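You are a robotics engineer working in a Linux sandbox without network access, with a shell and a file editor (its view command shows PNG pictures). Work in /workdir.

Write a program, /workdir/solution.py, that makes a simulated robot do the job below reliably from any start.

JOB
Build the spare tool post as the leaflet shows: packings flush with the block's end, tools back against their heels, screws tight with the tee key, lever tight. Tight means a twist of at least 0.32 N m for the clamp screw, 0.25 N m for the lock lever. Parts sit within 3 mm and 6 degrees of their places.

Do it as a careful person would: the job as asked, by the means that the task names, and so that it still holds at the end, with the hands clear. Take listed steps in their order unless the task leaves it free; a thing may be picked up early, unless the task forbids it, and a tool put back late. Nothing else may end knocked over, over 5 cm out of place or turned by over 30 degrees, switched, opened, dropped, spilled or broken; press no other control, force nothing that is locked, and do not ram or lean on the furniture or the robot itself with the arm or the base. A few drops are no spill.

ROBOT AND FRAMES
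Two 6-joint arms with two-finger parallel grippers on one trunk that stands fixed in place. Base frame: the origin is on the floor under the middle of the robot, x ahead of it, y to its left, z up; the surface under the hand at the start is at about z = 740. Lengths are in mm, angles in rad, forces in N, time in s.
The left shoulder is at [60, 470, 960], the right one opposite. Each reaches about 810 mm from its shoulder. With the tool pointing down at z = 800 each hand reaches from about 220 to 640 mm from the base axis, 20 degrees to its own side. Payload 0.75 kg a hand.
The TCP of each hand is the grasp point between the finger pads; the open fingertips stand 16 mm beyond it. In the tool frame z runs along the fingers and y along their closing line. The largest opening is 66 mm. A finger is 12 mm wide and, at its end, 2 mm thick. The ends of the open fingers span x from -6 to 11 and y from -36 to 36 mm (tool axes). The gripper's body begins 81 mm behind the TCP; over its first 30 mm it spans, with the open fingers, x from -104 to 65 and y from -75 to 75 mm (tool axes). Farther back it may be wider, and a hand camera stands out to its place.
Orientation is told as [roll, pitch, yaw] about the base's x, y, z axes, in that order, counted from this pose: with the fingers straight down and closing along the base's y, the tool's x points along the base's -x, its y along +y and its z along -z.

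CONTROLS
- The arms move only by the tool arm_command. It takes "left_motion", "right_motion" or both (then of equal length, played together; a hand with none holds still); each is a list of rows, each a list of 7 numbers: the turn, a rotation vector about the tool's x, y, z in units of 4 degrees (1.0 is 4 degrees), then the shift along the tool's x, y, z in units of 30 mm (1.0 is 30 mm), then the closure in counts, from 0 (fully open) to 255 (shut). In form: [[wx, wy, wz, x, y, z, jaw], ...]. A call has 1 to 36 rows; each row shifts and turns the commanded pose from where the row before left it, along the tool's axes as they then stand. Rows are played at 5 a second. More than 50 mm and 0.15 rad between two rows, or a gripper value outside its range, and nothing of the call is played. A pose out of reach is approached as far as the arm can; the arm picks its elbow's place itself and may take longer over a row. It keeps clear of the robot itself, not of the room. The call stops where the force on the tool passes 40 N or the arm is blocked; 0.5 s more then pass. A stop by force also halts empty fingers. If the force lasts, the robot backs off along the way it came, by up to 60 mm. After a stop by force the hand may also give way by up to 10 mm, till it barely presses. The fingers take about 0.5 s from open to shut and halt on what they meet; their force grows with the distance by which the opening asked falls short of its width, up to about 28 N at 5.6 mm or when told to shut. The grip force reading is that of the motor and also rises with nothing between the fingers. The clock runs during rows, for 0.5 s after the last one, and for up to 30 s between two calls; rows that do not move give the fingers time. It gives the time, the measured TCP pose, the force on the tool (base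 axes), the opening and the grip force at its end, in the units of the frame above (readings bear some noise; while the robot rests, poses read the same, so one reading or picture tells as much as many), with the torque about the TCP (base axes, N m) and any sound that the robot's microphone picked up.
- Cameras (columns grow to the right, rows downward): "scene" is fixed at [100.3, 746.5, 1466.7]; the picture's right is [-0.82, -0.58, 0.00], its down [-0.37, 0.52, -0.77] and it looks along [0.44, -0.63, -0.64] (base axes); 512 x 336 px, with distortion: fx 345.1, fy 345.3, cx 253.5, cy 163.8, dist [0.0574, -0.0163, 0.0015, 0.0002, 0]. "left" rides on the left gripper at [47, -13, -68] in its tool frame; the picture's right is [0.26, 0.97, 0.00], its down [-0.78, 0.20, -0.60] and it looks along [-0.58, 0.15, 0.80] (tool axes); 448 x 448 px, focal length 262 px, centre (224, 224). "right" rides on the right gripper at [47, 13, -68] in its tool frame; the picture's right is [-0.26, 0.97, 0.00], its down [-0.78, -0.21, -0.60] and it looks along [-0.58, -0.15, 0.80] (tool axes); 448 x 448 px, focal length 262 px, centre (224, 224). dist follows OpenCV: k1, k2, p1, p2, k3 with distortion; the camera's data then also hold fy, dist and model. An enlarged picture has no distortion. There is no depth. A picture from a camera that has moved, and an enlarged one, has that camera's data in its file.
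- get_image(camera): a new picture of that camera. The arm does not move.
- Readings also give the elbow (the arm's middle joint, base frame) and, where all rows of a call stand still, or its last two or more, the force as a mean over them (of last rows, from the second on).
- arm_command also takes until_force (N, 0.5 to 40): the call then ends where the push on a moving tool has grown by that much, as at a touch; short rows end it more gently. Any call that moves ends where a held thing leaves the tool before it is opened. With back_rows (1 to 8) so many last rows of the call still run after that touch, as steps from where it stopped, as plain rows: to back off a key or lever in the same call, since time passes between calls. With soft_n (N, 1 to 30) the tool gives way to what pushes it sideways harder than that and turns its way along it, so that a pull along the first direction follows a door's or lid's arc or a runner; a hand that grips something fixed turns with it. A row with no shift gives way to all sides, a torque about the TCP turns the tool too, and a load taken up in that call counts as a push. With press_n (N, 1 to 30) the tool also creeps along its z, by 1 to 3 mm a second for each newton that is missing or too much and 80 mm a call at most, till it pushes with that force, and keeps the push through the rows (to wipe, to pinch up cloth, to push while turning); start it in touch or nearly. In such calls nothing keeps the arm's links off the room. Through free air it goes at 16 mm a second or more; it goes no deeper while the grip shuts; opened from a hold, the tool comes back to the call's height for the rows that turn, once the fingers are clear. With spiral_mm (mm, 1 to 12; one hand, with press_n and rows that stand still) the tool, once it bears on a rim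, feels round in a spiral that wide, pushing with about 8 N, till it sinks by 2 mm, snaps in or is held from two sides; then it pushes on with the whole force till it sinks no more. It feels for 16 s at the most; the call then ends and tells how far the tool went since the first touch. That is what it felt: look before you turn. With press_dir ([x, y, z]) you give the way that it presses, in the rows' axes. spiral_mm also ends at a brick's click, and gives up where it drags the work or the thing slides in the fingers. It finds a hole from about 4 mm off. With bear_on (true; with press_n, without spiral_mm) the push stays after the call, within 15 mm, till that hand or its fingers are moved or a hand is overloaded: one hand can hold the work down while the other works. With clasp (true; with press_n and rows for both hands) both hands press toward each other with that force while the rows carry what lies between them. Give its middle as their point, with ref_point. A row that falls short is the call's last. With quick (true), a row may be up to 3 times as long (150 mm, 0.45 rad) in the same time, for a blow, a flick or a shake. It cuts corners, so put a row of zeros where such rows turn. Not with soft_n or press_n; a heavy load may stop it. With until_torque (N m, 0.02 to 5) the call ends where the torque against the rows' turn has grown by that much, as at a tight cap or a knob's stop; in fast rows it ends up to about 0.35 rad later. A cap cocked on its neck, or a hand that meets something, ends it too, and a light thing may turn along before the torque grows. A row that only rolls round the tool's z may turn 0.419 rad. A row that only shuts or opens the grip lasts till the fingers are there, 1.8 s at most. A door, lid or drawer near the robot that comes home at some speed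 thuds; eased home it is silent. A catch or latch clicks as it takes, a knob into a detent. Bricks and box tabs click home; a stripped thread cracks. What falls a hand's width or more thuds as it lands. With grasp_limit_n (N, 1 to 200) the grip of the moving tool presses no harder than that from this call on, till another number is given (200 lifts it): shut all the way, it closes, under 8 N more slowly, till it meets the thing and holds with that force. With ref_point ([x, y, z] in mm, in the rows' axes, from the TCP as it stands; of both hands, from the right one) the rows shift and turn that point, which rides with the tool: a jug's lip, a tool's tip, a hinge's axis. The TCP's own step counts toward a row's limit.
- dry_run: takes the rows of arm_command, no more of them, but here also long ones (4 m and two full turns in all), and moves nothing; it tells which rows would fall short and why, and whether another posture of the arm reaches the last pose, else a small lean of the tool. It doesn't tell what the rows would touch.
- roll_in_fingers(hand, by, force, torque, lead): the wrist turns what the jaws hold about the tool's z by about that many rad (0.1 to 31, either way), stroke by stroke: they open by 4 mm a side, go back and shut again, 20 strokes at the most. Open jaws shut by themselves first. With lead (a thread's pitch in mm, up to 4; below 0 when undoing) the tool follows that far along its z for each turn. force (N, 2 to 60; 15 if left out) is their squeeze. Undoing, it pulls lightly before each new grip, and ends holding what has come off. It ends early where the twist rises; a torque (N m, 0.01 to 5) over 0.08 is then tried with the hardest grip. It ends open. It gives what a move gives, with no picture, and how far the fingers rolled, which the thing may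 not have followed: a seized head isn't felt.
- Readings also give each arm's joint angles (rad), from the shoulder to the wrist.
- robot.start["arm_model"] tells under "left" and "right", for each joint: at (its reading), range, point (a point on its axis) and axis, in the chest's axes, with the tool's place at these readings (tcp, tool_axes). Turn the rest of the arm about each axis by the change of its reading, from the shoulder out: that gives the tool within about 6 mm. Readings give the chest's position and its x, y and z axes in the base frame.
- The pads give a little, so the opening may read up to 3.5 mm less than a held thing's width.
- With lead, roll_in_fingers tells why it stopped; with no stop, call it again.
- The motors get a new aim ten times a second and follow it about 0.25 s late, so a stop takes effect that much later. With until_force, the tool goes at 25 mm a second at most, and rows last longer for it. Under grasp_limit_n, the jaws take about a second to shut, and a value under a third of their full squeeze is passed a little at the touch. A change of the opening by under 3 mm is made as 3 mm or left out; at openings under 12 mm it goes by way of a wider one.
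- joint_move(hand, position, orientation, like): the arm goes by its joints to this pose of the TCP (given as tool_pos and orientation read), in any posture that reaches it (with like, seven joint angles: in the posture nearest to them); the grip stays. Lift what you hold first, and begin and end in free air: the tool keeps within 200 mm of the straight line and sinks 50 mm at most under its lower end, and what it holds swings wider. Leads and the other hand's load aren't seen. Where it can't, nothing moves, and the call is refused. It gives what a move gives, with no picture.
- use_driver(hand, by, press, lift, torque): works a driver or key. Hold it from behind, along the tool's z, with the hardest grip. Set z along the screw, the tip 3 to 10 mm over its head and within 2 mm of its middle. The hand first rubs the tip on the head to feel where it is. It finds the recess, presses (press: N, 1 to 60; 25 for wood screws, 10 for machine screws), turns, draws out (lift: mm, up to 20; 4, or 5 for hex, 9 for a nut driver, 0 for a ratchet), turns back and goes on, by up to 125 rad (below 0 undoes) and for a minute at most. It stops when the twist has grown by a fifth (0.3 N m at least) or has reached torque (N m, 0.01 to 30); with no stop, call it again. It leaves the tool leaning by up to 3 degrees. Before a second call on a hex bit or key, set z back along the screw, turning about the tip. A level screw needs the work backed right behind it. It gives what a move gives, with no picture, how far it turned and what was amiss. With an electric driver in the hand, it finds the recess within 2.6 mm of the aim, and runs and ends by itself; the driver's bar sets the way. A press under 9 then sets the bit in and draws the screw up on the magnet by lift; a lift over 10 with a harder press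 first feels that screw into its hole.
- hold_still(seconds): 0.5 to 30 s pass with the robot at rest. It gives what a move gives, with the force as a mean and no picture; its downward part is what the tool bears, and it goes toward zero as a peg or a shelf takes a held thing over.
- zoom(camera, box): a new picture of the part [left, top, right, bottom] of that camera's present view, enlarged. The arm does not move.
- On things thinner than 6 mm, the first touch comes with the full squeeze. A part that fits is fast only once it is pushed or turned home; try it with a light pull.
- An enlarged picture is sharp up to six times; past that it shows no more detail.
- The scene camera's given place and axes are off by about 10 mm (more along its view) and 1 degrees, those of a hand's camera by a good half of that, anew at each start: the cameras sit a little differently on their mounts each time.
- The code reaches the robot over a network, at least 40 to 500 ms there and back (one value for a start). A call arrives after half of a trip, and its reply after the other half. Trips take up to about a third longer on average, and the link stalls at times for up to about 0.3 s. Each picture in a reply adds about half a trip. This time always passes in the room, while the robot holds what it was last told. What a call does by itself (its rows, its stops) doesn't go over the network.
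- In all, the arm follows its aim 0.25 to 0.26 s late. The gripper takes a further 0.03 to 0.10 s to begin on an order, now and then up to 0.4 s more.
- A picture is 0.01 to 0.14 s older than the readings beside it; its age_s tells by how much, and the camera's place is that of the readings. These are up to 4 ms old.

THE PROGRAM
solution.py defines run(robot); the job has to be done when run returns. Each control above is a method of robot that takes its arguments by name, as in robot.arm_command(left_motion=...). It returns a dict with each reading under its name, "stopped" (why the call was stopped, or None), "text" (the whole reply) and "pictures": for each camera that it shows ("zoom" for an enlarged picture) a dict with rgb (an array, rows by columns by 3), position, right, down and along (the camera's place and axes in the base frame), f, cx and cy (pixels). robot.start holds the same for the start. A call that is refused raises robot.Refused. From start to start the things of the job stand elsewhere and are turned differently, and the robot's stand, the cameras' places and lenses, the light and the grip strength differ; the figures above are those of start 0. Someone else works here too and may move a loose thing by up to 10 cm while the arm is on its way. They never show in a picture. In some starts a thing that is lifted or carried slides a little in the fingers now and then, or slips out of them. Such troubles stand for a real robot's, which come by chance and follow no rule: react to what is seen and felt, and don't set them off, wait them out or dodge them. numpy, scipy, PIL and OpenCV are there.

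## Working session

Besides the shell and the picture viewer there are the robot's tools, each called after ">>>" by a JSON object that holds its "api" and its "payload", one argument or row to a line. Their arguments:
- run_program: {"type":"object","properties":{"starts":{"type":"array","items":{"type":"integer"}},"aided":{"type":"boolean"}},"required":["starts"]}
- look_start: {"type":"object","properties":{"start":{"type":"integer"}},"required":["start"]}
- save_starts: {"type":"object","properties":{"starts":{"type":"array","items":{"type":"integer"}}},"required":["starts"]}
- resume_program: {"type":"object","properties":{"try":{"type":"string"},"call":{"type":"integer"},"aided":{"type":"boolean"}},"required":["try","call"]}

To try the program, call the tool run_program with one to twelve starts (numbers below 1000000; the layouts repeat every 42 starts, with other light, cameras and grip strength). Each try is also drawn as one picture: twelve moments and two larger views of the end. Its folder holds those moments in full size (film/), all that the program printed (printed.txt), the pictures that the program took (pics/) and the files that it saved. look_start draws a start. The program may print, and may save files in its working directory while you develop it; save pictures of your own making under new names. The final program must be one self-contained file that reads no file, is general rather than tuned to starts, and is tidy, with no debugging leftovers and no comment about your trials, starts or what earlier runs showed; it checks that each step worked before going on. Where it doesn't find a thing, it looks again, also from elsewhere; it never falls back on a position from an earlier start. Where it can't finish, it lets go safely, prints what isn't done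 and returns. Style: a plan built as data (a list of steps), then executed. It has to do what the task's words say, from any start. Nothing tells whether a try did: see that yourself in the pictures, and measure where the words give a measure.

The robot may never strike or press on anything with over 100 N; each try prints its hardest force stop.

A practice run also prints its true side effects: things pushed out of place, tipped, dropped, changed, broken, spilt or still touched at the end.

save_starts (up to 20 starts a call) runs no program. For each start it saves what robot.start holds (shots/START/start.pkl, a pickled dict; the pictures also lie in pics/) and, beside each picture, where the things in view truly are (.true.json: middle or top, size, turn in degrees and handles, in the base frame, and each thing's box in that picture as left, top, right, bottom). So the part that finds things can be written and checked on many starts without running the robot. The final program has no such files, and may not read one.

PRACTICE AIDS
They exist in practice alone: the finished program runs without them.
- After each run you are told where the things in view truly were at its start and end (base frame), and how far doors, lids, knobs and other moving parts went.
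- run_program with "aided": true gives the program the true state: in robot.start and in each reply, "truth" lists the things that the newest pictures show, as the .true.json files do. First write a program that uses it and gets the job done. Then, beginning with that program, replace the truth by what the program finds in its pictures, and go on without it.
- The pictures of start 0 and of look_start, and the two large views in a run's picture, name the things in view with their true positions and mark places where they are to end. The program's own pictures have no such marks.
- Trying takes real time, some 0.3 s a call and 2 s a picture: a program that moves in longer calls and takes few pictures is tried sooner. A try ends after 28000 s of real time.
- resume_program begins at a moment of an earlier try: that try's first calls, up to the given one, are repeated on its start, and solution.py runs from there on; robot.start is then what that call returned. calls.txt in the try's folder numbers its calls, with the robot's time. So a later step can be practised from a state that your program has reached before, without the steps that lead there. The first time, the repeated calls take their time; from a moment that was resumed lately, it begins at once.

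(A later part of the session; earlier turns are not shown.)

```bash
cd /workdir && cat src/6_cell.py src/7_grasp.py
```

```text
# ---------------------------------------------------------------- the work cell

SURVEY_SPOTS = [(-160, 420), (0, 430), (150, 380), (130, 170), (-10, 220), (-160, 220), (-150, 30)]


@dataclass(eq=False)
class Thing:
    kind: str
    pose: np.ndarray
    mounted: bool = False
    in_hand: np.ndarray = field(default_factory=lambda: np.eye(4))

    @property
    def shape(self):
        return SHAPES[self.kind]

    @property
    def middle(self):
        return apply(self.pose, self.shape.middle)


class Cell:
    """The two arms, and what is known of the things round them."""

    def __init__(self, robot):
        self.robot = robot
        self.arms = left, right = [Arm(robot, side) for side in SIDES]
        left.twin, right.twin = right, left
        self.slide, self.table, self.key_yaw, self.things, self.sightings = None, None, None, [], []
        self.fitted = {}

    @property
    def block(self):
        return self.all('block')[0]

    def standing(self, *but):
        """All the things that are in no hand."""
        return [t for t in self.things if t not in but and all(t is not arm.held for arm in self.arms)]

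    def obstacles(self, *but):
        return np.concatenate([apply(t.pose, t.shape.skin[0]) for t in self.standing(*but)] + [np.zeros((1, 3))])

    def view(self, arm, points=None, margin=1.25):
        view, other = arm.view(points, margin), arm.twin
        view.hands = view.blockers + [(gripper_shape(round(other.opening)), other.pose)]
        return self.aimed(view, None)

    def aimed(self, view, thing):
        """The view, with whatever is mounted or held as blockers of the sight on this thing."""
        view.blockers = view.hands + [(t.shape, t.pose) for t in self.standing(thing) if t.mounted]
        view.blockers += [(a.held.shape, a.pose @ a.held.in_hand) for a in self.arms if a.held not in (None, thing)]
        return view

    # ---- moving about

    def home(self, arm):
        return pose(tool_axes(0.15 * SIDES[arm.side]), shoulder(arm.side) + [300, 50 * SIDES[arm.side], 60])

    def apart(self, arm, q):
        """The gap between the hands and forearms, with this arm at the joint angles q."""
        mine, theirs = arm.balls(q), arm.twin.balls(arm.twin.q)
        return (length(mine[:, None, :3] - theirs[:, :3]) - mine[:, 3:] - theirs[:, 3]).min()

    def free_way(self, arm, goal):
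        """Joint readings from here to the goal, over whatever stands in between; None if there are none."""
        points, opening, other = self.obstacles(), max(arm.opening, OPEN * (1 - arm.jaw / 255)), arm.twin
        if other.held:
            points = np.concatenate([points, apply(other.pose, gripper_shape(round(other.opening)).skin[0]),
                                     apply(other.pose @ other.held.in_hand, other.held.shape.skin[0])])

        def gap_at(q):
            T = arm.true_pose(q)
            load = room(arm.held.shape, T @ arm.held.in_hand, points) if arm.held else np.inf
            return min(load, trunk_gap(T), room(gripper_shape(round(opening)), T, points))

        first, last = (gap_at(q) - 2 for q in (arm.q, goal))
        for wanted, rise in itertools.product((22, 12, 6), (0, 40, 80, 130, 190, 260)):
            floor = min(forward(arm.side, q)[2, 3] for q in (arm.q, goal))
            tops = [q - np.eye(6)[1] * max(0, floor + rise - forward(arm.side, q)[2, 3]) / abs(leverage(arm.side, q)[1])
                    for q in (arm.q, goal)]
            way = joint_line(arm.side, arm.q, *tops, goal)
            if all(gap_at(q) > min(wanted, first + 2 * k, last + 2 * (len(way) - 1 - k)) for k, q in enumerate(way)):
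                return way

    def open_jaw(self, arm, opening):
        """Sets an empty hand's opening for its next move, after drawing back to where there is room for it."""
        points = self.obstacles()
        back = next((b for b in range(0, 80, 20) if room(gripper_shape(round(opening)), arm.pose @ at(z=-b), points) > 8), 80)
        if back:
            arm.glide(arm.pose @ at(z=-back), step=10)
        arm.set_jaw(opening)

    def travel(self, arm, T, opening=OPEN):
        """Goes to a pose through free air; the other arm makes room if it has to."""
        if not arm.held:
            self.open_jaw(arm, opening)
        if arm.jolted:
            arm.wake(at(z=15) @ arm.pose)
        for back in (0, 30, 60):
            if way := self.free_way(arm, arm.joints(T @ at(z=-back))):
                way += [arm.joints(T @ at(z=-b)) for b in range(back - 15, -1, -15)]
                self.make_room(arm, way)
                arm.way_out = T
                return arm.follow(way)
        raise Trouble(f'the {arm.side} arm has no free way')

    def make_room(self, arm, way):
        other = arm.twin
        away = other.held or length(gap(other.pose, self.home(other))[3:]) < 30
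        if not away and min(self.apart(arm, q) for q in way) < 20:
            self.travel(other, self.home(other))

    # ---- calibration

    def find_fingers(self, arm):
        """Measures where the camera sits from the fingers in its pictures."""
        arm.wake(pose(tool_axes(0.2 * SIDES[arm.side], 0.9), shoulder(arm.side) + [370, 110 * SIDES[arm.side], 140]))
        for _ in range(3):
            view = arm.view()
            view.camera, view.blockers, outline = arm.lens, [], finger_outline(arm.opening)
            starts = [view.slid(outline, at(*arm.lens[:3, 2] * depth), 40) for depth in range(-12, 13, 4)]
            fit = max((refine(outline, T, belief(0.5, 5), [view], pivot=arm.lens[:3, 3]) for T in starts),
                      key=lambda f: f.score)
            if fit.score > 0.45:
                arm.lens = inv(fit.pose) @ arm.lens
                return
            arm.glide(arm.pose @ ry(-0.25))
        raise Trouble(f'the {arm.side} camera does not show its fingers')

    def find_slide(self, arm):
        """Looks for the green plate of the slide and returns the picture's best fit."""
        for x, y in ((480, 0), (480, 130), (480, -130), (600, 0), (380, 0)):
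            T = arm.looking(np.array([x, y, TABLE]), 370, arm.azimuth((x, y)) / 2, 0.15)
            if arm.leeway(T) < 0:
                continue
            self.travel(arm, T)
            view, shape, fits = arm.view(), SHAPES['slide'], []
            for dx, dy in itertools.product((-70, 70), (-80, 20, 120)):
                start = view.slid(shape, at(x + dx, y + dy, TABLE + SLIDE_HEIGHT), 60, level=True)
                start = view.slid(shape, start, 16, level=True)
                fits.append(refine(shape, start, belief(4, 20), [view]))
            fit = max(fits, key=lambda f: f.score * min(f.points, 100))
            if fit.score > 0.55 and fit.points > 60:
                return view, fit
        raise Trouble('the slide is not found')

    def note_slide(self, view, fit):
        """Adds a sighting of the slide, and solves for its place and the errors of both arms."""
        spread = np.linalg.inv(fit.information + belief(20, 100)) + np.linalg.inv(belief(0.05, 0.25))
        weight = np.linalg.cholesky(np.linalg.inv(spread)).T
        self.sightings.append((view.arm, view.q, view.arm.lens @ inv(view.camera) @ fit.pose, weight))
        spreads = np.array([1.5 * DEG] * 6 + [0.3 * DEG] * 2 + [0.25 * DEG] * 3 + [1.0] * 3)

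        def residuals(x):
            errors = dict(zip(self.arms, x[4:].reshape(2, -1) * spreads))
            slide = at(x[0], x[1], TABLE + SLIDE_HEIGHT + x[2]) @ rz(x[3] * DEG)
            seen = [w @ gap(arm.true_pose(q, errors[arm]) @ T, slide) for arm, q, T, w in self.sightings]
            return np.concatenate(seen + [[x[2] / 0.3, x[3] / 10], x[4:]])

        x = np.concatenate([fit.pose[:2, 3], [0, 0]] + [arm.errors / spreads for arm in self.arms])
        x = least_squares(residuals, x, loss='soft_l1', f_scale=2.0, max_nfev=12).x
        for arm, errors in zip(self.arms, x[4:].reshape(2, -1) * spreads):
            arm.errors = errors
        if self.slide is None:
            self.slide = Thing('slide', np.eye(4), mounted=True)
            self.things.append(self.slide)
        self.slide.pose = at(x[0], x[1], TABLE + SLIDE_HEIGHT + x[2]) @ rz(x[3] * DEG)

    def calibrate(self, arm):
        self.note_slide(*self.find_slide(arm))
        shape, centre = self.slide.shape, apply(self.slide.pose, (0, -20, 15))
        for swing, tilt, roll, distance in ((0, 10, 0, 270), (-35, 15, 0, 260), (0, 0, -50, 270), (0, 0, 50, 270),
                                            (40, 15, 0, 260), (25, 35, 0, 230), (0, 45, 0, 300), (-25, 35, 0, 230),
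                                            (0, 20, 0, 210)):
            poses = [arm.looking(centre, distance, arm.azimuth(centre) + swing * DEG, (tilt + more) * DEG, roll * DEG)
                     for more in (0, 10, 20)]
            poses = [T for T in poses if arm.leeway(T) > 0.05 and T[2, 3] > TABLE + 150]
            if poses:
                self.travel(arm, poses[0])
                view = self.aimed(self.view(arm, apply(self.slide.pose, shape.corners), 1.1), self.slide)
                start = view.slid(shape, self.slide.pose, 40)
                fit = refine(shape, start, belief(2, 8), [view])
                if fit.score > 0.5:
                    self.note_slide(view, fit)
        if sum(sighting[0] is arm for sighting in self.sightings) < 4:
            raise Trouble(f'the {arm.side} arm could not be calibrated')
        self.travel(arm, self.home(arm))

    # ---- finding things

    def look_from_above(self, arm, spot, distance, swing=0.0, least_tilt=0):
        """Brings the camera over a spot, as steeply as the arm and the things round it allow."""
        for farther, tilt in itertools.product((0, 50, 100), range(least_tilt, 70, 10)):
            T = arm.looking(spot, distance + farther, arm.azimuth(spot) + swing, tilt * DEG, pixel=(0, -0.42))
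            if arm.leeway(T) > 0.05 and room(gripper_shape(66), T, self.obstacles()) > 20:
                self.travel(arm, T)
                return True
        return False

    def survey(self, shift=(0, 0), swing=0.0):
        """Pictures the whole table and finds all the loose things anew."""
        stud, views = self.slide.pose[:3, 3], []
        for arm in self.arms:
            for x, y in np.add(SURVEY_SPOTS, shift):
                if self.look_from_above(arm, stud + [x, -y * SIDES[arm.side], -SLIDE_HEIGHT], 310, swing):
                    views.append(self.view(arm))
            self.travel(arm, self.home(arm))
        chart = Chart(views, stud[:2] + [-260, -620], stud[:2] + [450, 620])
        self.table = chart.places[cv2.erode(chart.table, np.ones((31, 31)), borderValue=0) > 0][::40]
        self.things = [t for t in self.things if t.mounted or t not in self.standing()]
        for kind in LIES:
            for _ in range(COUNTS.get(kind, 1) - len(self.all(kind))):
                if (T := chart.pick_out(kind)) is not None:
                    self.things.append(Thing(kind, T))

    def nearest_arm(self, point):
        """The arm that is nearest to a point, of those with an empty hand."""
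        return min(self.arms, key=lambda arm: length(point - shoulder(arm.side)) + 1000 * bool(arm.held))

    def all(self, kind):
        return [t for t in self.things if t.kind == kind]

    def inspect(self, thing):
        """Looks closely from two sides; tells whether the thing is still there, and corrects its pose."""
        centre, reach = thing.middle, thing.shape.radius + 14
        arm, views = self.nearest_arm(centre), []
        for swing in (-0.6, 0.6, 0):
            if len(views) < 2 and self.look_from_above(arm, centre, 150 + 1.3 * reach, swing):
                views.append(self.view(arm, centre + reach * circle(8), 1.0))
        chart = Chart(views, centre[:2] - reach - 10, centre[:2] + reach + 10)
        for t in self.all(thing.kind):
            if t is not thing:
                chart.strike(t.shape, t.pose)
        T = chart.pick_out(thing.kind) if views else None
        if T is not None and length(apply(T, thing.shape.middle) - centre) < 22:
            thing.pose = T
            return True
        return False

    def locate(self, kind):
        """A loose thing of this kind, freshly looked at."""
        for shift, swing in (((0, 0), 0.0), ((40, -50), 0.5), ((-20, 50), -0.5), (None, None)):
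            loose = [t for t in self.all(kind) if not t.mounted]
            for thing in sorted(loose, key=lambda t: -t.middle[2] + length(t.middle - self.slide.middle) / 100):
                if self.inspect(thing):
                    return thing
                break
            if shift:
                self.survey(shift, swing)
        raise Trouble(f'no {kind} is found')


def room(shape, T, points, floor=True):
    """The gap that a shape at T leaves to the table and to the points."""
    corners = apply(T, shape.corners)
    near = ((points > corners.min(0) - 25) & (points < corners.max(0) + 25)).all(1)
    return shape.distance(apply(inv(T), points[near])).min(initial=min(25, corners[:, 2].min() - TABLE) if floor else 25)


def joint_line(side, *corners):
    """Joint angles on straight lines between the corners, in steps that make a row."""
    way = []
    for a, b in zip(corners, corners[1:]):
        speed = jacobian(side, (a + b) / 2) @ (b - a)
        n = int(np.ceil(max(length(speed[3:]) / 28, length(speed[:3]) / 0.11, abs(b - a).max() / 0.13)))
        way += [a + (b - a) * k / n for k in range(1, n + 1)]
    return way or [corners[-1]]



# ---------------------------------------------------------------- grasps, and how to get a thing from here to there

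def flipped(poses, height):
    return poses + [T @ at(z=height) @ rx(np.pi) for T in poses]


SYMMETRIES = {'sleeve': flipped(turns(24), 48), 'ring': flipped(turns(1), 8), 'collar': flipped(turns(24), 28),
              'washer': flipped(turns(24), 5), 'screw': turns(36), 'key': turns(2), 'block': turns(2)}

# Where a kind of thing may be pinched: the pose of the pinch (closing along its y), its width, and its cost.
PINCHES = {
    'sleeve': [(at(z=34), 18, 0)],
    'ring': [(T @ at(z=z), 54, z - 5) for T in turns(24)[:12] for z in (5, 7)],
    'block': [(at(z=36), 56, 0.3), (rz(QUARTER) @ at(z=32), 52, 0)],
    'packing': [(at(-35, 0, z), 12, 0) for z in (7, 10)] + [(at(x, 0, z), 12, z - 3) for x in (0, 33) for z in (3, 4, 5, 5.5, 6)]
               + [(at(-35.5, 0, 12.5) @ rz(QUARTER), 7, 2)],
    'tool': [(at(x, 0, z), 12, abs(x) / 60) for x, z in ((-40, 9), (-40, 10.5), (0, 7), (30, 7))],
    'screw': [(at(z=26), 13, 0)],
    'collar': [(at(z=19), 24, 0)],
    'washer': [(at(z=z), 28, z - 2.5) for z in (2.5, 3.5, 4.5)],
    'lever': [(T @ at(z=z), 30, 0) for T in turns(24)[:12] for z in (8, 19)]
             + [(HANDLE @ at(40) @ rx(k * np.pi / 12), 8.8, 40 + abs(np.sin(k * np.pi / 12)) * 8) for k in range(12)],
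    'key': [(at(z=98), 14, 0)] + [(T @ at(z=z), 6, 0) for T in turns(6)[:3] for z in (20, 50)],
}
DEPTHS = {'key': 7, 'lever': 3}
RESTS = {'lever': (0, 1, 2), 'packing': (0, 1, 2), 'washer': [1]}
SPARE, WIDE, LOOK = 10.0, 42.0, 45.0


@functools.lru_cache(None)
def grasps(kind):
    """Tool poses in the thing's frame, with their widths and costs."""
    skin, found = SHAPES[kind].skin[0], []
    for (pinch, width, cost), flip, k in itertools.product(PINCHES[kind], turns(2), range(48)):
        G = pinch @ flip @ ry(k * np.pi / 24) @ at(z=DEPTHS.get(kind, 2)) @ at(*-TIP)
        gaps = (gripper_shape(width + 2).distance(apply(inv(G @ at(z=-back)), skin[::2])).min() for back in (0, 20))
        if G[2, 2] < (0.85 if kind in ('lever', 'packing', 'screw') else 0.2) and all(gap > 0 for gap in gaps):
            found.append((G, width, cost))
    return [np.array(column) for column in zip(*found)]


def strain(arm, way):
    """How awkward a run of tool poses is for an arm, which is least exact when stretched; infinite if it cannot."""
    way = np.array(way)
    T = way.reshape(-1, 4, 4)
    leeway, q = arm.leeway(T), inverse(arm.side, T)
    cost = np.where((leeway > 0.03) & (T[:, 2, 2] < -0.3), (0.3 / (abs(leeway) + 0.1)) ** 2 + (1.3 / q[:, 2]) ** 4, np.inf)
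    swing = np.ptp(q.reshape(*way.shape[:-2], 6), axis=0).max(-1)
    return np.where(swing < 2.8, cost.reshape(way.shape[:-2]).max(0), np.inf)


def skewed(tools, skew):
    """Tool poses turned about the vertical through their tips.  A light thing that is pinched so turns to fit."""
    turned = rz(skew) @ tools @ at(*TIP)
    turned[..., 3] = (tools @ at(*TIP))[..., 3]
    return turned @ at(*-TIP)


def opening_for(width, skew=0.0):
    return np.minimum(OPEN, width / np.cos(skew) + SPARE + 16 * abs(np.tan(skew)))


class Stance:
    """All the ways to hold a thing at one pose and through the motions in way: costs by arm, symmetry and grasp."""

    def __init__(self, cell, thing, T, way=(at(z=22), at(z=45)), symmetries=None, skew=0.0):
        self.cell, self.thing, self.way, self.skew = cell, thing, way, skew
        G, self.widths, costs = grasps(thing.kind)
        self.places = T @ np.array(symmetries or SYMMETRIES.get(thing.kind, turns(1)))
        self.tools, self.openings = skewed(self.places[:, None] @ G, skew), opening_for(self.widths, skew)
        lowest = (self.tools[..., 2, :3] @ gripper_shape(0).corners.T).min(2) + self.tools[..., 2, 3]
        lowest -= abs(self.tools[..., 2, 1]) * self.openings / 2
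        above = lowest - min(TABLE, apply(T, thing.shape.corners)[:, 2].min()) > 0.7
        self.costs = np.full((2, *above.shape), np.inf)
        for cost, arm in zip(self.costs, cell.arms):
            tools = self.tools[above]
            moved = [tools, tools @ at(z=-LOOK)] + [motion @ tools for motion in way]
            cost[above] = strain(arm, moved) + (costs + 0 * above)[above] / 2
        self.checked = set()

    def check(self, a, g):
        """Charges the best way with this arm and grasp for its closeness to other things, if that is not done yet."""
        s = self.costs[a, :, g].argmin()
        if (a, s, g) in self.checked:
            return True
        self.checked.add((a, s, g))
        T, points = self.tools[s, g], self.cell.obstacles(self.thing)
        loose = self.openings[g]
        poses = [(loose, T @ at(z=-back)) for back in (0, 15, 30)] + [(max(loose, WIDE), T @ at(z=-LOOK))]
        poses += [(self.widths[g], motion @ T) for motion in self.way]
        free = min(room(gripper_shape(round(opening)), U, points, floor=False) for opening, U in poses)
        self.costs[a, s, g] += 6 / (free + 0.5) if free > 0.8 else np.inf
        return False

    def verified(self):
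        """The checked cost of each arm and grasp."""
        for a, g in np.argwhere(self.costs.min(1) < np.inf):
            while self.costs[a, :, g].min() < np.inf and not self.check(a, g):
                pass
        return self.costs.min(1)

    def choice(self, a, g):
        return self.places[self.costs[a, :, g].argmin()]

    def is_possible(self, extra=0.0):
        """Checks the cheapest ways, with these extra costs, until one stands."""
        while (total := self.costs.min(1) + extra).min() < np.inf:
            if self.check(*np.unravel_index(total.argmin(), total.shape)):
                return True
        return False

    def best(self, extra=0.0):
        """The cheapest arm and grasp."""
        if not self.is_possible(extra):
            raise Trouble(f'no hand can get at the {self.thing.kind}')
        return np.unravel_index((self.costs.min(1) + extra).argmin(), self.costs[:, 0].shape)


def resting_poses(cell, thing):
    """Poses on free parts of the table at which a thing may be set down."""
    corners = apply(LIES[thing.kind][0], thing.shape.corners)
    free = KDTree(cell.obstacles(thing)[:, :2]).query(cell.table[:, :2])[0] - length(corners[:, :2]).max()
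    reach = np.array([length(cell.table - shoulder(side)) for side in SIDES])
    spots = {(cost + 5 * np.maximum(60 - free, 0) + 1000 * (free < 12)).argmin()
             for cost in (*abs(reach - 420), reach.max(0))}
    lies = [LIES[thing.kind][k] for k in RESTS.get(thing.kind, [0])]
    return [at(*cell.table[k]) @ T @ lie
            for k in spots for lie in lies for T in turns(1 if is_round(thing.kind) and lean(lie) < 0.1 else 12)]


def cheapest_chain(start, goals, stops, limit):
    """The first leg of the cheapest way to a goal, by up to two stops: arm, grasp and the stance to reach."""
    stances = goals + stops
    best = np.array([stance.costs.min(1) for stance in stances])
    while True:
        to_go = [np.where(np.arange(len(stances)) < len(goals), 0, np.inf)]
        for _ in range(2):
            holding = (best + to_go[-1][:, None, None]).min(0)
            to_go.append(np.where(to_go[0] == 0, 0, (best + holding).min((1, 2)) + 8))
        here, chain = start, []
        for remaining in to_go[::-1]:
            sums = here.costs.min(1) + best + remaining[:, None, None]
            if sums.min() > limit:
                return None
            k, a, g = np.unravel_index(sums.argmin(), sums.shape)
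            chain.append((here, stances[k], a, g))
            here = stances[k]
            if k < len(goals):
                break
        if all([stance.check(a, g) for *ends, a, g in chain for stance in ends]):
            _, end, a, g = chain[0]
            return a, g, end
        for _, stance, *_ in chain:
            best[stances.index(stance)] = stance.costs.min(1)


def plan_transfer(cell, thing, goals):
    """How to begin taking a thing to one of the goals: its stance, the arm, the grasp and the stance to reach."""
    start = Stance(cell, thing, thing.pose)
    if leg := cheapest_chain(start, goals, [], 12):
        return start, *leg
    stops = [Stance(cell, thing, T) for T in resting_poses(cell, thing)]
    for skew in (0, 14, -14, 28, -28, 42, -42, 56, -56, 70, -70):
        start = Stance(cell, thing, thing.pose, skew=skew * DEG) if skew else start
        if leg := cheapest_chain(start, goals, stops, 45):
            return start, *leg
    raise Trouble(f'there is no way to take the {thing.kind} to its place')
```

```bash
cd /workdir && cat src/8_handle.py
```

```text
# ---------------------------------------------------------------- taking, gauging and putting

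def close_on(cell, arm, thing, T, g, skew=0.0):
    """Shuts the fingers on a thing that is at T, with its grasp g."""
    G, width = (column[g] for column in grasps(thing.kind)[:2])
    opening = opening_for(width, skew)
    cell.travel(arm, skewed(T @ G, skew) @ at(z=-LOOK), max(WIDE, opening))
    view = cell.aimed(cell.view(arm, apply(T, thing.shape.corners), 1.4), thing)
    start = view.slid(thing.shape, T, 4 * view.scale(T[:3, 3]), level=True)
    fit = refine(thing.shape, start, belief((0.7, 0.7, 3), (2, 2, 1)), [view], pivot=apply(start, thing.shape.middle))
    if fit.score < 0.3:
        raise Trouble(f'the {thing.kind} is not where it was')
    thing.pose, tool = fit.pose, skewed(fit.pose @ G, skew)
    arm.grip(opening)
    for back in (7, 0):
        arm.glide(tool @ at(z=-back), step=8)
        arm.settle(tool @ at(z=-back), sideways=1.2, height=1.0)
    arm.grip(0, grasp_limit_n=200)
    if skew:
        arm.grip(0)
    arm.held, arm.grasp, arm.width, thing.in_hand = thing, g, width, inv(G)
    arm.check_hold()


def take(cell, stance, a, g):
    """Lifts a thing out of its stance, and off the stud if it is on it."""
    arm, thing = cell.arms[a], stance.thing
    close_on(cell, arm, thing, stance.choice(a, g), g, stance.skew)
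    x, y, z = apply(inv(cell.slide.pose), thing.pose[:3, 3])
    arm.glide(at(z=max(45, STUD_TOP + 10 - z) if np.hypot(x, y) < 10 else 45) @ arm.pose, step=8, free=False)
    arm.check_hold()
    return arm


def let_go(arm, back=LOOK):
    if arm.held is not arm.twin.held:
        arm.held.pose = arm.pose @ arm.held.in_hand
    arm.held = None
    T = arm.pose
    arm.queue(arm.aim(arm.q, 0))
    arm.grip(opening_for(arm.width))
    arm.glide(T @ at(z=-back), step=8, free=False)


def find_in_hand(arm, views):
    """Measures how the held thing sits between the fingers, where it may have turned or slid."""
    thing, best = arm.held, None
    arm.check_hold()
    for turn, slide in ((0, 0), (0, 5), (0.2, 0), (-0.2, 0), (0, 10), (0.4, 0), (-0.4, 0)):
        start = at(z=-slide) @ arm.pose @ about(TIP, ry(turn)) @ thing.in_hand
        prior = belief((2, 6, 2), (3, 1.5, 3), arm.pose)
        fit = refine(thing.shape, start, prior, views, (10, 7, 5, 3, 2, 1.3, 1), apply(arm.pose, TIP))
        best = fit if best is None or fit.score > best.score + 0.03 else best
        if best.score > 0.6:
            break
    if best.score < 0.25:
        raise Trouble(f'the {thing.kind} is not seen in the fingers')
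    thing.pose, thing.in_hand = best.pose, inv(arm.pose) @ best.pose


def set_down(cell, arm, T):
    thing = arm.held
    cell.travel(arm, at(z=30) @ T @ inv(thing.in_hand))
    find_in_hand(arm, [cell.aimed(cell.view(arm, apply(arm.pose @ thing.in_hand, thing.shape.corners), 1.5), thing)])
    for height in (6, -1):
        arm.glide(at(z=height) @ T @ inv(thing.in_hand), step=6, free=height > 0)
    let_go(arm)
    thing.pose = T


def move_aside(cell, thing):
    """Sets a loose thing down on a free part of the table."""
    start, a, g, end = plan_transfer(cell, thing, [Stance(cell, thing, T) for T in resting_poses(cell, thing)])
    set_down(cell, take(cell, start, a, g), end.choice(a, g))


def covering(cell, thing):
    """A loose part that lies on this thing, or None."""
    for other in cell.standing(thing):
        if other.kind in PINCHES and not other.mounted and other.middle[2] > thing.middle[2] + 2:
            if room(thing.shape, thing.pose, apply(other.pose, other.shape.skin[0]), floor=False) < 2.5:
                return other


def fetch(cell, kind, goals):
    """Gets a thing into a hand so that it can go to one of its goals; returns the arm and the pose to go to."""
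    thing = cell.locate(kind)
    if (other := covering(cell, thing)) and cell.inspect(other):
        move_aside(cell, other)
        thing = cell.locate(kind)
    for _ in range(4):
        start, a, g, end = plan_transfer(cell, thing, stances := goals(thing))
        arm = take(cell, start, a, g)
        if end in stances:
            return arm, end.choice(a, g)
        set_down(cell, arm, end.choice(a, g))
        if not cell.inspect(thing):
            break
    raise Trouble(f'the {kind} could not be taken the right way round')


def meetings(cell, thing, giver, hold, width, costs):
    """Ways to pass a thing that the giver holds with this grasp, the best first: its pose and the taker's grasp."""
    (G, _, _), points = grasps(thing.kind), cell.obstacles()
    skin = apply(hold, gripper_shape(round(width + SPARE)).skin[0])
    wanted = [g for g in np.flatnonzero(costs < np.inf) if all(
        room(gripper_shape(WIDE), G[g] @ at(z=-back), skin, floor=False) > 7 for back in (0, 20, LOOK))]
    places = np.array([at(x, y, z) @ turn for x in (410, 480) for y in range(-210, 211, 70) for z in (830, 910)
                       for turn in turns(24)])
    ease = strain(giver, [places @ hold, places @ hold @ at(z=-LOOK)])
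    ease += 2 * (length(places[:, :2, 3] - cell.slide.middle[:2]) < 130) + places[:, 2, 3] / 200
    places, ease = places[ease < np.inf], ease[ease < np.inf]
    totals = {g: ease + costs[g] + strain(giver.twin, [places @ G[g], places @ G[g] @ at(z=-LOOK)]) for g in wanted}
    for g in sorted(totals, key=lambda g: totals[g].min()):
        for T in places[totals[g].argsort()[:min(30, (totals[g] < np.inf).sum())]]:
            if min(room(thing.shape, T, points), *[room(gripper_shape(WIDE), T @ H, points) for H in (hold, G[g])]) > 20:
                yield T @ hold, g
                break


def hand_over(cell, giver, costs, then=None):
    """Passes the held thing to the other hand, with the cheapest grasp from which it can then be passed back."""
    taker, thing = giver.twin, giver.held
    G, widths, _ = grasps(thing.kind)
    for T, g in meetings(cell, thing, giver, inv(thing.in_hand), giver.width, costs):
        if then is None or any(meetings(cell, thing, taker, G[g], widths[g], then)):
            cell.travel(giver, T)
            close_on(cell, taker, thing, giver.pose @ thing.in_hand, g)
            let_go(giver, 70)
            taker.check_hold()
            return taker
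    raise Trouble(f'the hands cannot pass the {thing.kind}')


def regrip(cell, arm, costs):
    """Passes the held thing from hand to hand until the best arm has it, by costs for each arm and grasp."""
    a = costs.min(1).argmin()
    if costs[cell.arms.index(arm), arm.grasp] < np.inf:
        return arm
    if arm is cell.arms[a]:
        arm = hand_over(cell, arm, np.zeros(costs.shape[1]), costs[a])
    return hand_over(cell, arm, costs[a])


def watch(cell, arm, points):
    """Brings the other hand's camera to where it sees these points, across this hand's line of sight."""
    other, centre, options = arm.twin, points.mean(0), []
    sight = unit((centre - (arm.pose @ arm.lens)[:3, 3])[:2])
    blockers = [(gripper_shape(round(arm.opening)), arm.pose)] + [(t.shape, t.pose) for t in cell.things if t.mounted]
    poses = [other.looking(centre, distance, other.azimuth(centre) + swing * DEG, tilt * DEG, pixel=(0, -0.36))
             for distance, swing, tilt in itertools.product((230, 290), range(-75, 76, 15), (25, 40, 55))]
    for k, T in enumerate([other.pose] + poses):
        camera = T @ other.lens
        eye, (x, y, z) = camera[:3, 3], apply(inv(camera), centre)
        if other.leeway(T) > 0.03 and abs(x) < 0.3 * z and -0.55 * z < y < -0.2 * z and z < 300:
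            hidden = np.any([shape.hides(apply(inv(U), eye), apply(inv(U), points)) for shape, U in blockers], 0).mean()
            ray = unit(centre - eye)
            cost = 3 * hidden + 1.5 * (unit(ray[:2]) @ sight) ** 2 + 2 * (ray[2] + 0.5) ** 2 + z / 500 - 0.3 * (k == 0)
            options.append((cost, k, T))
    for _, k, T in sorted(options):
        if k == 0 and other.jaw == 0:
            return
        if cell.apart(other, other.joints(T)) > 35 and room(gripper_shape(66), T, cell.obstacles()) > 20:
            cell.open_jaw(other, OPEN)
            way = cell.free_way(other, other.joints(T))
            if way and min(cell.apart(other, q) for q in way) > 15:
                other.way_out = T
                return other.follow(way)
    raise Trouble('the other hand finds no place to watch from')


def anchor(cell, views, base):
    """Corrects each view's camera so that the base is seen where it is known to be."""
    for view in views:
        prior = belief(0.3, 1.5)
        fit = refine(base.shape, base.pose, prior, [cell.aimed(view, base)], (8, 5, 3, 2, 1.3, 1), view.target)
        if fit.score > 0.3 and fit.points > 15:
            view.camera = base.pose @ inv(fit.pose) @ view.camera


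def remeasure(cell, views, thing, guesses=()):
    """Fits a mounted thing anew, from its last pose and from the guesses; tells whether it was seen clearly."""
    views = [cell.aimed(view, thing) for view in views]
    fits = [refine(thing.shape, T, belief((0.7, 0.7, 3), (2, 2, 1.5)), views, (10, 7, 5, 3, 2, 1.3, 1),
                   apply(T, thing.shape.middle)) for T in (thing.pose, *guesses)]
    fit = max(fits, key=lambda f: f.score)
    if fit.score > 0.3:
        thing.pose = fit.pose
    return fit.score > 0.3


def gauge(cell, arm, thing, base, guesses=()):
    """Measures a thing against its base with both cameras."""
    held = thing is arm.held
    skin = thing.shape.skin[0]
    points = apply(arm.pose @ thing.in_hand if held else thing.pose, skin[length(skin) < 70])
    watch(cell, arm, points[::len(points) // 24])
    points = np.concatenate([points, apply(cell.slide.pose, 36 * circle(8)), *[apply(T, thing.shape.corners) for T in guesses]])
    views = [cell.view(a, points, 1.1) for a in cell.arms]
    for view in views:
        view.target = points.mean(0)
    anchor(cell, views, cell.slide)
    if base is not cell.slide and remeasure(cell, views, base):
        anchor(cell, views, base)
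    if held:
        return find_in_hand(arm, [cell.aimed(view, thing) for view in views])
    if not remeasure(cell, views, thing, guesses):
        raise Trouble(f'the {thing.kind} is not seen in its place')


def examine(cell, thing, base, guesses=()):
    """Brings both cameras to a thing on the post and measures it."""
    arm = cell.nearest_arm(thing.middle + 5 * (thing.middle - cell.slide.pose[:3, 3]) * Y)
    if not cell.look_from_above(arm, thing.middle, 200, least_tilt=30):
        raise Trouble(f'no camera gets a view of the {thing.kind}')
    gauge(cell, arm, thing, base, guesses)


def bring(arm, T, tip=(0, 0, 0), **tolerances):
    """Moves the held thing to a pose through free air, taking most care of its point tip."""
    goal = T @ inv(arm.held.in_hand)
    if arm.leeway(goal) < -0.08:
        raise Trouble(f'the {arm.held.kind} sits too askew in the fingers')
    if length(gap(goal, arm.pose) * [50, 50, 50, 1, 1, 1]) > 5:
        arm.glide(goal, step=8)
    arm.settle(goal, apply(arm.held.in_hand, tip), **tolerances)


def shift(cell, thing, motion):
    """Takes hold of a thing on the post and moves it a little."""
    stance = Stance(cell, thing, thing.pose, [motion], turns(1))
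    a, g = stance.best()
    arm = cell.arms[a]
    close_on(cell, arm, thing, thing.pose, g)
    arm.glide(motion @ arm.pose, step=2, free=False)
    let_go(arm)
    return arm


def thread_on(cell, kind, base, height, hovers):
    """Lowers a part over the stud onto its seat, lining it up at each of the hovering heights."""
    seat = cell.slide.pose @ at(z=height)
    arm, seat = fetch(cell, kind, lambda t: [Stance(cell, t, seat, [at(z=h) for h in (hovers[-1] / 2, *hovers)])])
    thing = arm.held
    cell.travel(arm, at(z=hovers[0] + 6) @ seat @ inv(thing.in_hand))
    for hover, below in zip(hovers, [*hovers[1:], 0]):
        for _ in range(5):
            gauge(cell, arm, thing, cell.slide)
            if base is not cell.slide:
                seat[:2, 3] = base.pose[:2, 3]
            off = gap(at(z=hover) @ seat, thing.pose)
            bring(arm, at(z=hover) @ seat)
            say('   hover', kind, hover, off[:3] / DEG, off[3:], 'left', gap(at(z=hover) @ seat, arm.pose @ thing.in_hand)[3:])
            if length(off[3:5]) > 3 or length(off[:3]) > 3 * DEG:
                continue
            arm.glide(at(z=hover - 12) @ seat @ inv(thing.in_hand), step=3, free=False)
            say('   entry', gap(at(z=hover - 12) @ seat, arm.pose @ thing.in_hand)[3:], arm.reply[arm.side + '_contact_force'])
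            if (arm.pose @ thing.in_hand)[2, 3] < seat[2, 3] + hover - 7:
                break
            bring(arm, at(z=hover + 2) @ seat)
        else:
            raise Trouble(f'the {kind} does not go on')
        arm.glide(at(z=below + 2 * (below > 0)) @ seat @ inv(thing.in_hand), step=6, free=False)
    for turn in (0, 5, -5):
        gauge(cell, arm, thing, cell.slide)
        say('   seated', G(thing.pose, seat), arm.reply[arm.side + '_contact_force'])
        if is_round(kind) or thing.pose[2, 3] < seat[2, 3] + 4:
            break
        bring(arm, at(z=18 - height) @ seat @ rz(turn * DEG))
        arm.glide(at(z=-2) @ seat @ rz(turn * DEG) @ inv(thing.in_hand), step=3, free=False)
    released = arm.pose @ thing.in_hand
    let_go(arm)
    thing.pose = seat
    gauge(cell, arm, thing, cell.slide, [released])
    say('   released', G(thing.pose, seat), tr(kind, thing.middle))
    if length(thing.pose[:3, 3] - seat[:3, 3]) > 3.5:
        raise Trouble(f'the {kind} is not on its seat')
    thing.mounted, thing.pose = True, thing.pose @ max(SYMMETRIES[kind], key=lambda turn: np.trace(thing.pose @ turn))
    return thing


def easiest(cell, thing, ways, opening, margin=2.0):
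    """Of several ways, each a list of tool poses, the one that an arm takes most easily; and that arm."""
    points = cell.obstacles(thing)
    costs = [(float(strain(arm, way)), a, k) for a, arm in enumerate(cell.arms) for k, way in enumerate(ways)]
    for cost, a, k in sorted(costs):
        if cost < np.inf and all(room(gripper_shape(opening), T, points) > margin for T in ways[k]):
            return cell.arms[a], k
    raise Trouble(f'no hand can get at the {thing.kind}')


def slide_in(cell, kind, place, short, lift):
    """Brings a packing or a tool into its slot from the side, so much short of its place."""
    block, side = cell.block, np.sign(place[1, 3])
    ahead = 2 * (kind == 'tool' and side > 0)

    def seat(x=0, y=0, z=0):
        return block.pose @ at(x - short, y * side, z) @ place

    arm, _ = fetch(cell, kind, lambda t: [Stance(cell, t, seat(ahead, 0, lift), [at(y=13 * side), at(y=26 * side)])])
    thing = arm.held
    cell.travel(arm, seat(ahead, 28, lift + 3) @ inv(thing.in_hand))
    for _ in range(6):
        gauge(cell, arm, thing, block)
        off = gap(seat(ahead, 17, lift), thing.pose)
        say('   beside', kind, off[:3] / DEG, off[3:])
        bring(arm, seat(ahead, 17, lift), height=0.7)
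        if length(off[:3]) < 1.5 * DEG and abs(off[5]) < 2:
            arm.glide(seat(ahead, 1, lift) @ inv(thing.in_hand), step=3, free=False)
            gauge(cell, arm, thing, block)
            say('   inside', G(thing.pose, seat(ahead, 1, lift)))
            if length(gap(seat(ahead, 1, lift), thing.pose)[3:]) < 4:
                break
            bring(arm, seat(ahead, 20, lift))
    else:
        raise Trouble(f'the {kind} does not go into its slot')
    bring(arm, seat(0, 0.3, lift / 2))
    arm.glide(seat(0, 0.3, -0.7) @ inv(thing.in_hand), step=2, free=False)
    let_go(arm)
    thing.mounted = True
    return thing


def push_flush(cell, packing, short):
    """Pushes a packing on with one fingertip until the other one meets the block's end."""
    ways = [[cell.block.pose @ at(-26 - back, -15, 12.4) @ tool_axes(0, tilt * DEG) @ at(2.1, 0, -16)
             for back in (short + 12, short + 4, 3)] for tilt in range(35, 70, 5)]
    arm, k = easiest(cell, packing, ways, 14)
    cell.travel(arm, ways[k][0], 14)
    before = cell.block.pose
    gauge(cell, arm, packing, cell.block)
    _, near, end = cell.block.pose @ inv(before) @ ways[k]
    arm.glide(near, step=5)
    arm.settle(near, height=0.6)
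    arm.glide(at(4) @ end, step=2.5, free=False)
    arm.glide(at(-20, 0, 15) @ end, free=False)
    return arm


def push_to_heel(cell, tool, short):
    """Takes a tool by the last of its shank and slides it back toward its packing's heel."""
    holds = [at(32, 0, 8) @ tool_axes(np.pi, tilt * DEG) @ at(2.1, 0, -16) for tilt in range(35, 70, 5)]
    arm, k = easiest(cell, tool, [[tool.pose @ at(x) @ H for x in (12, 0, -short)] for H in holds], 18, 1.0)
    cell.travel(arm, tool.pose @ at(12) @ holds[k], 20)
    gauge(cell, arm, tool, cell.block)
    arm.glide(tool.pose @ holds[k], step=4)
    arm.settle(tool.pose @ holds[k])
    arm.grip(0, grasp_limit_n=18)
    arm.glide(at(*-(short + 0.2) * tool.pose[:3, 0]) @ arm.pose, step=2, free=False)
    arm.grip(20)
    arm.glide(at(-20, 0, 15) @ arm.pose, free=False)
    return arm


def set_right(cell, kind, slot):
    """Measures a packing or a tool in its slot, and moves it until it is in its place."""
    thing, block = cell.fitted[kind, slot], cell.block
    examine(cell, thing, block)
    for attempt in range(5):
        place = block.pose @ PACKING_PLACES[slot]
        if kind == 'tool':
            place = place @ at(apply(inv(place), cell.fitted['packing', slot].pose[:3, 3])[0]) @ ON_PACKING
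        off = gap(inv(place) @ thing.pose, np.eye(4))
        say('   off', kind, slot, off[:3] / DEG, off[3:], parts())
        slack = 1.0 + 0.3 * attempt
        if -slack - 0.5 < off[3] < slack and abs(off[4]) < slack + 0.6 and abs(off[2]) < 3 * DEG:
            return
        if slot == 1 and off[3] >= slack:
            arm = (push_to_heel if kind == 'tool' else push_flush)(cell, thing, off[3])
        else:
            arm = shift(cell, thing, place @ inv(place @ at(*off[3:5]) @ rz(off[2])))
        gauge(cell, arm, thing, block, [place @ at(x) for x in np.arange(0, abs(off[3]), 4) * np.sign(off[3])])
    raise Trouble(f'the {kind} does not come to its place')
```

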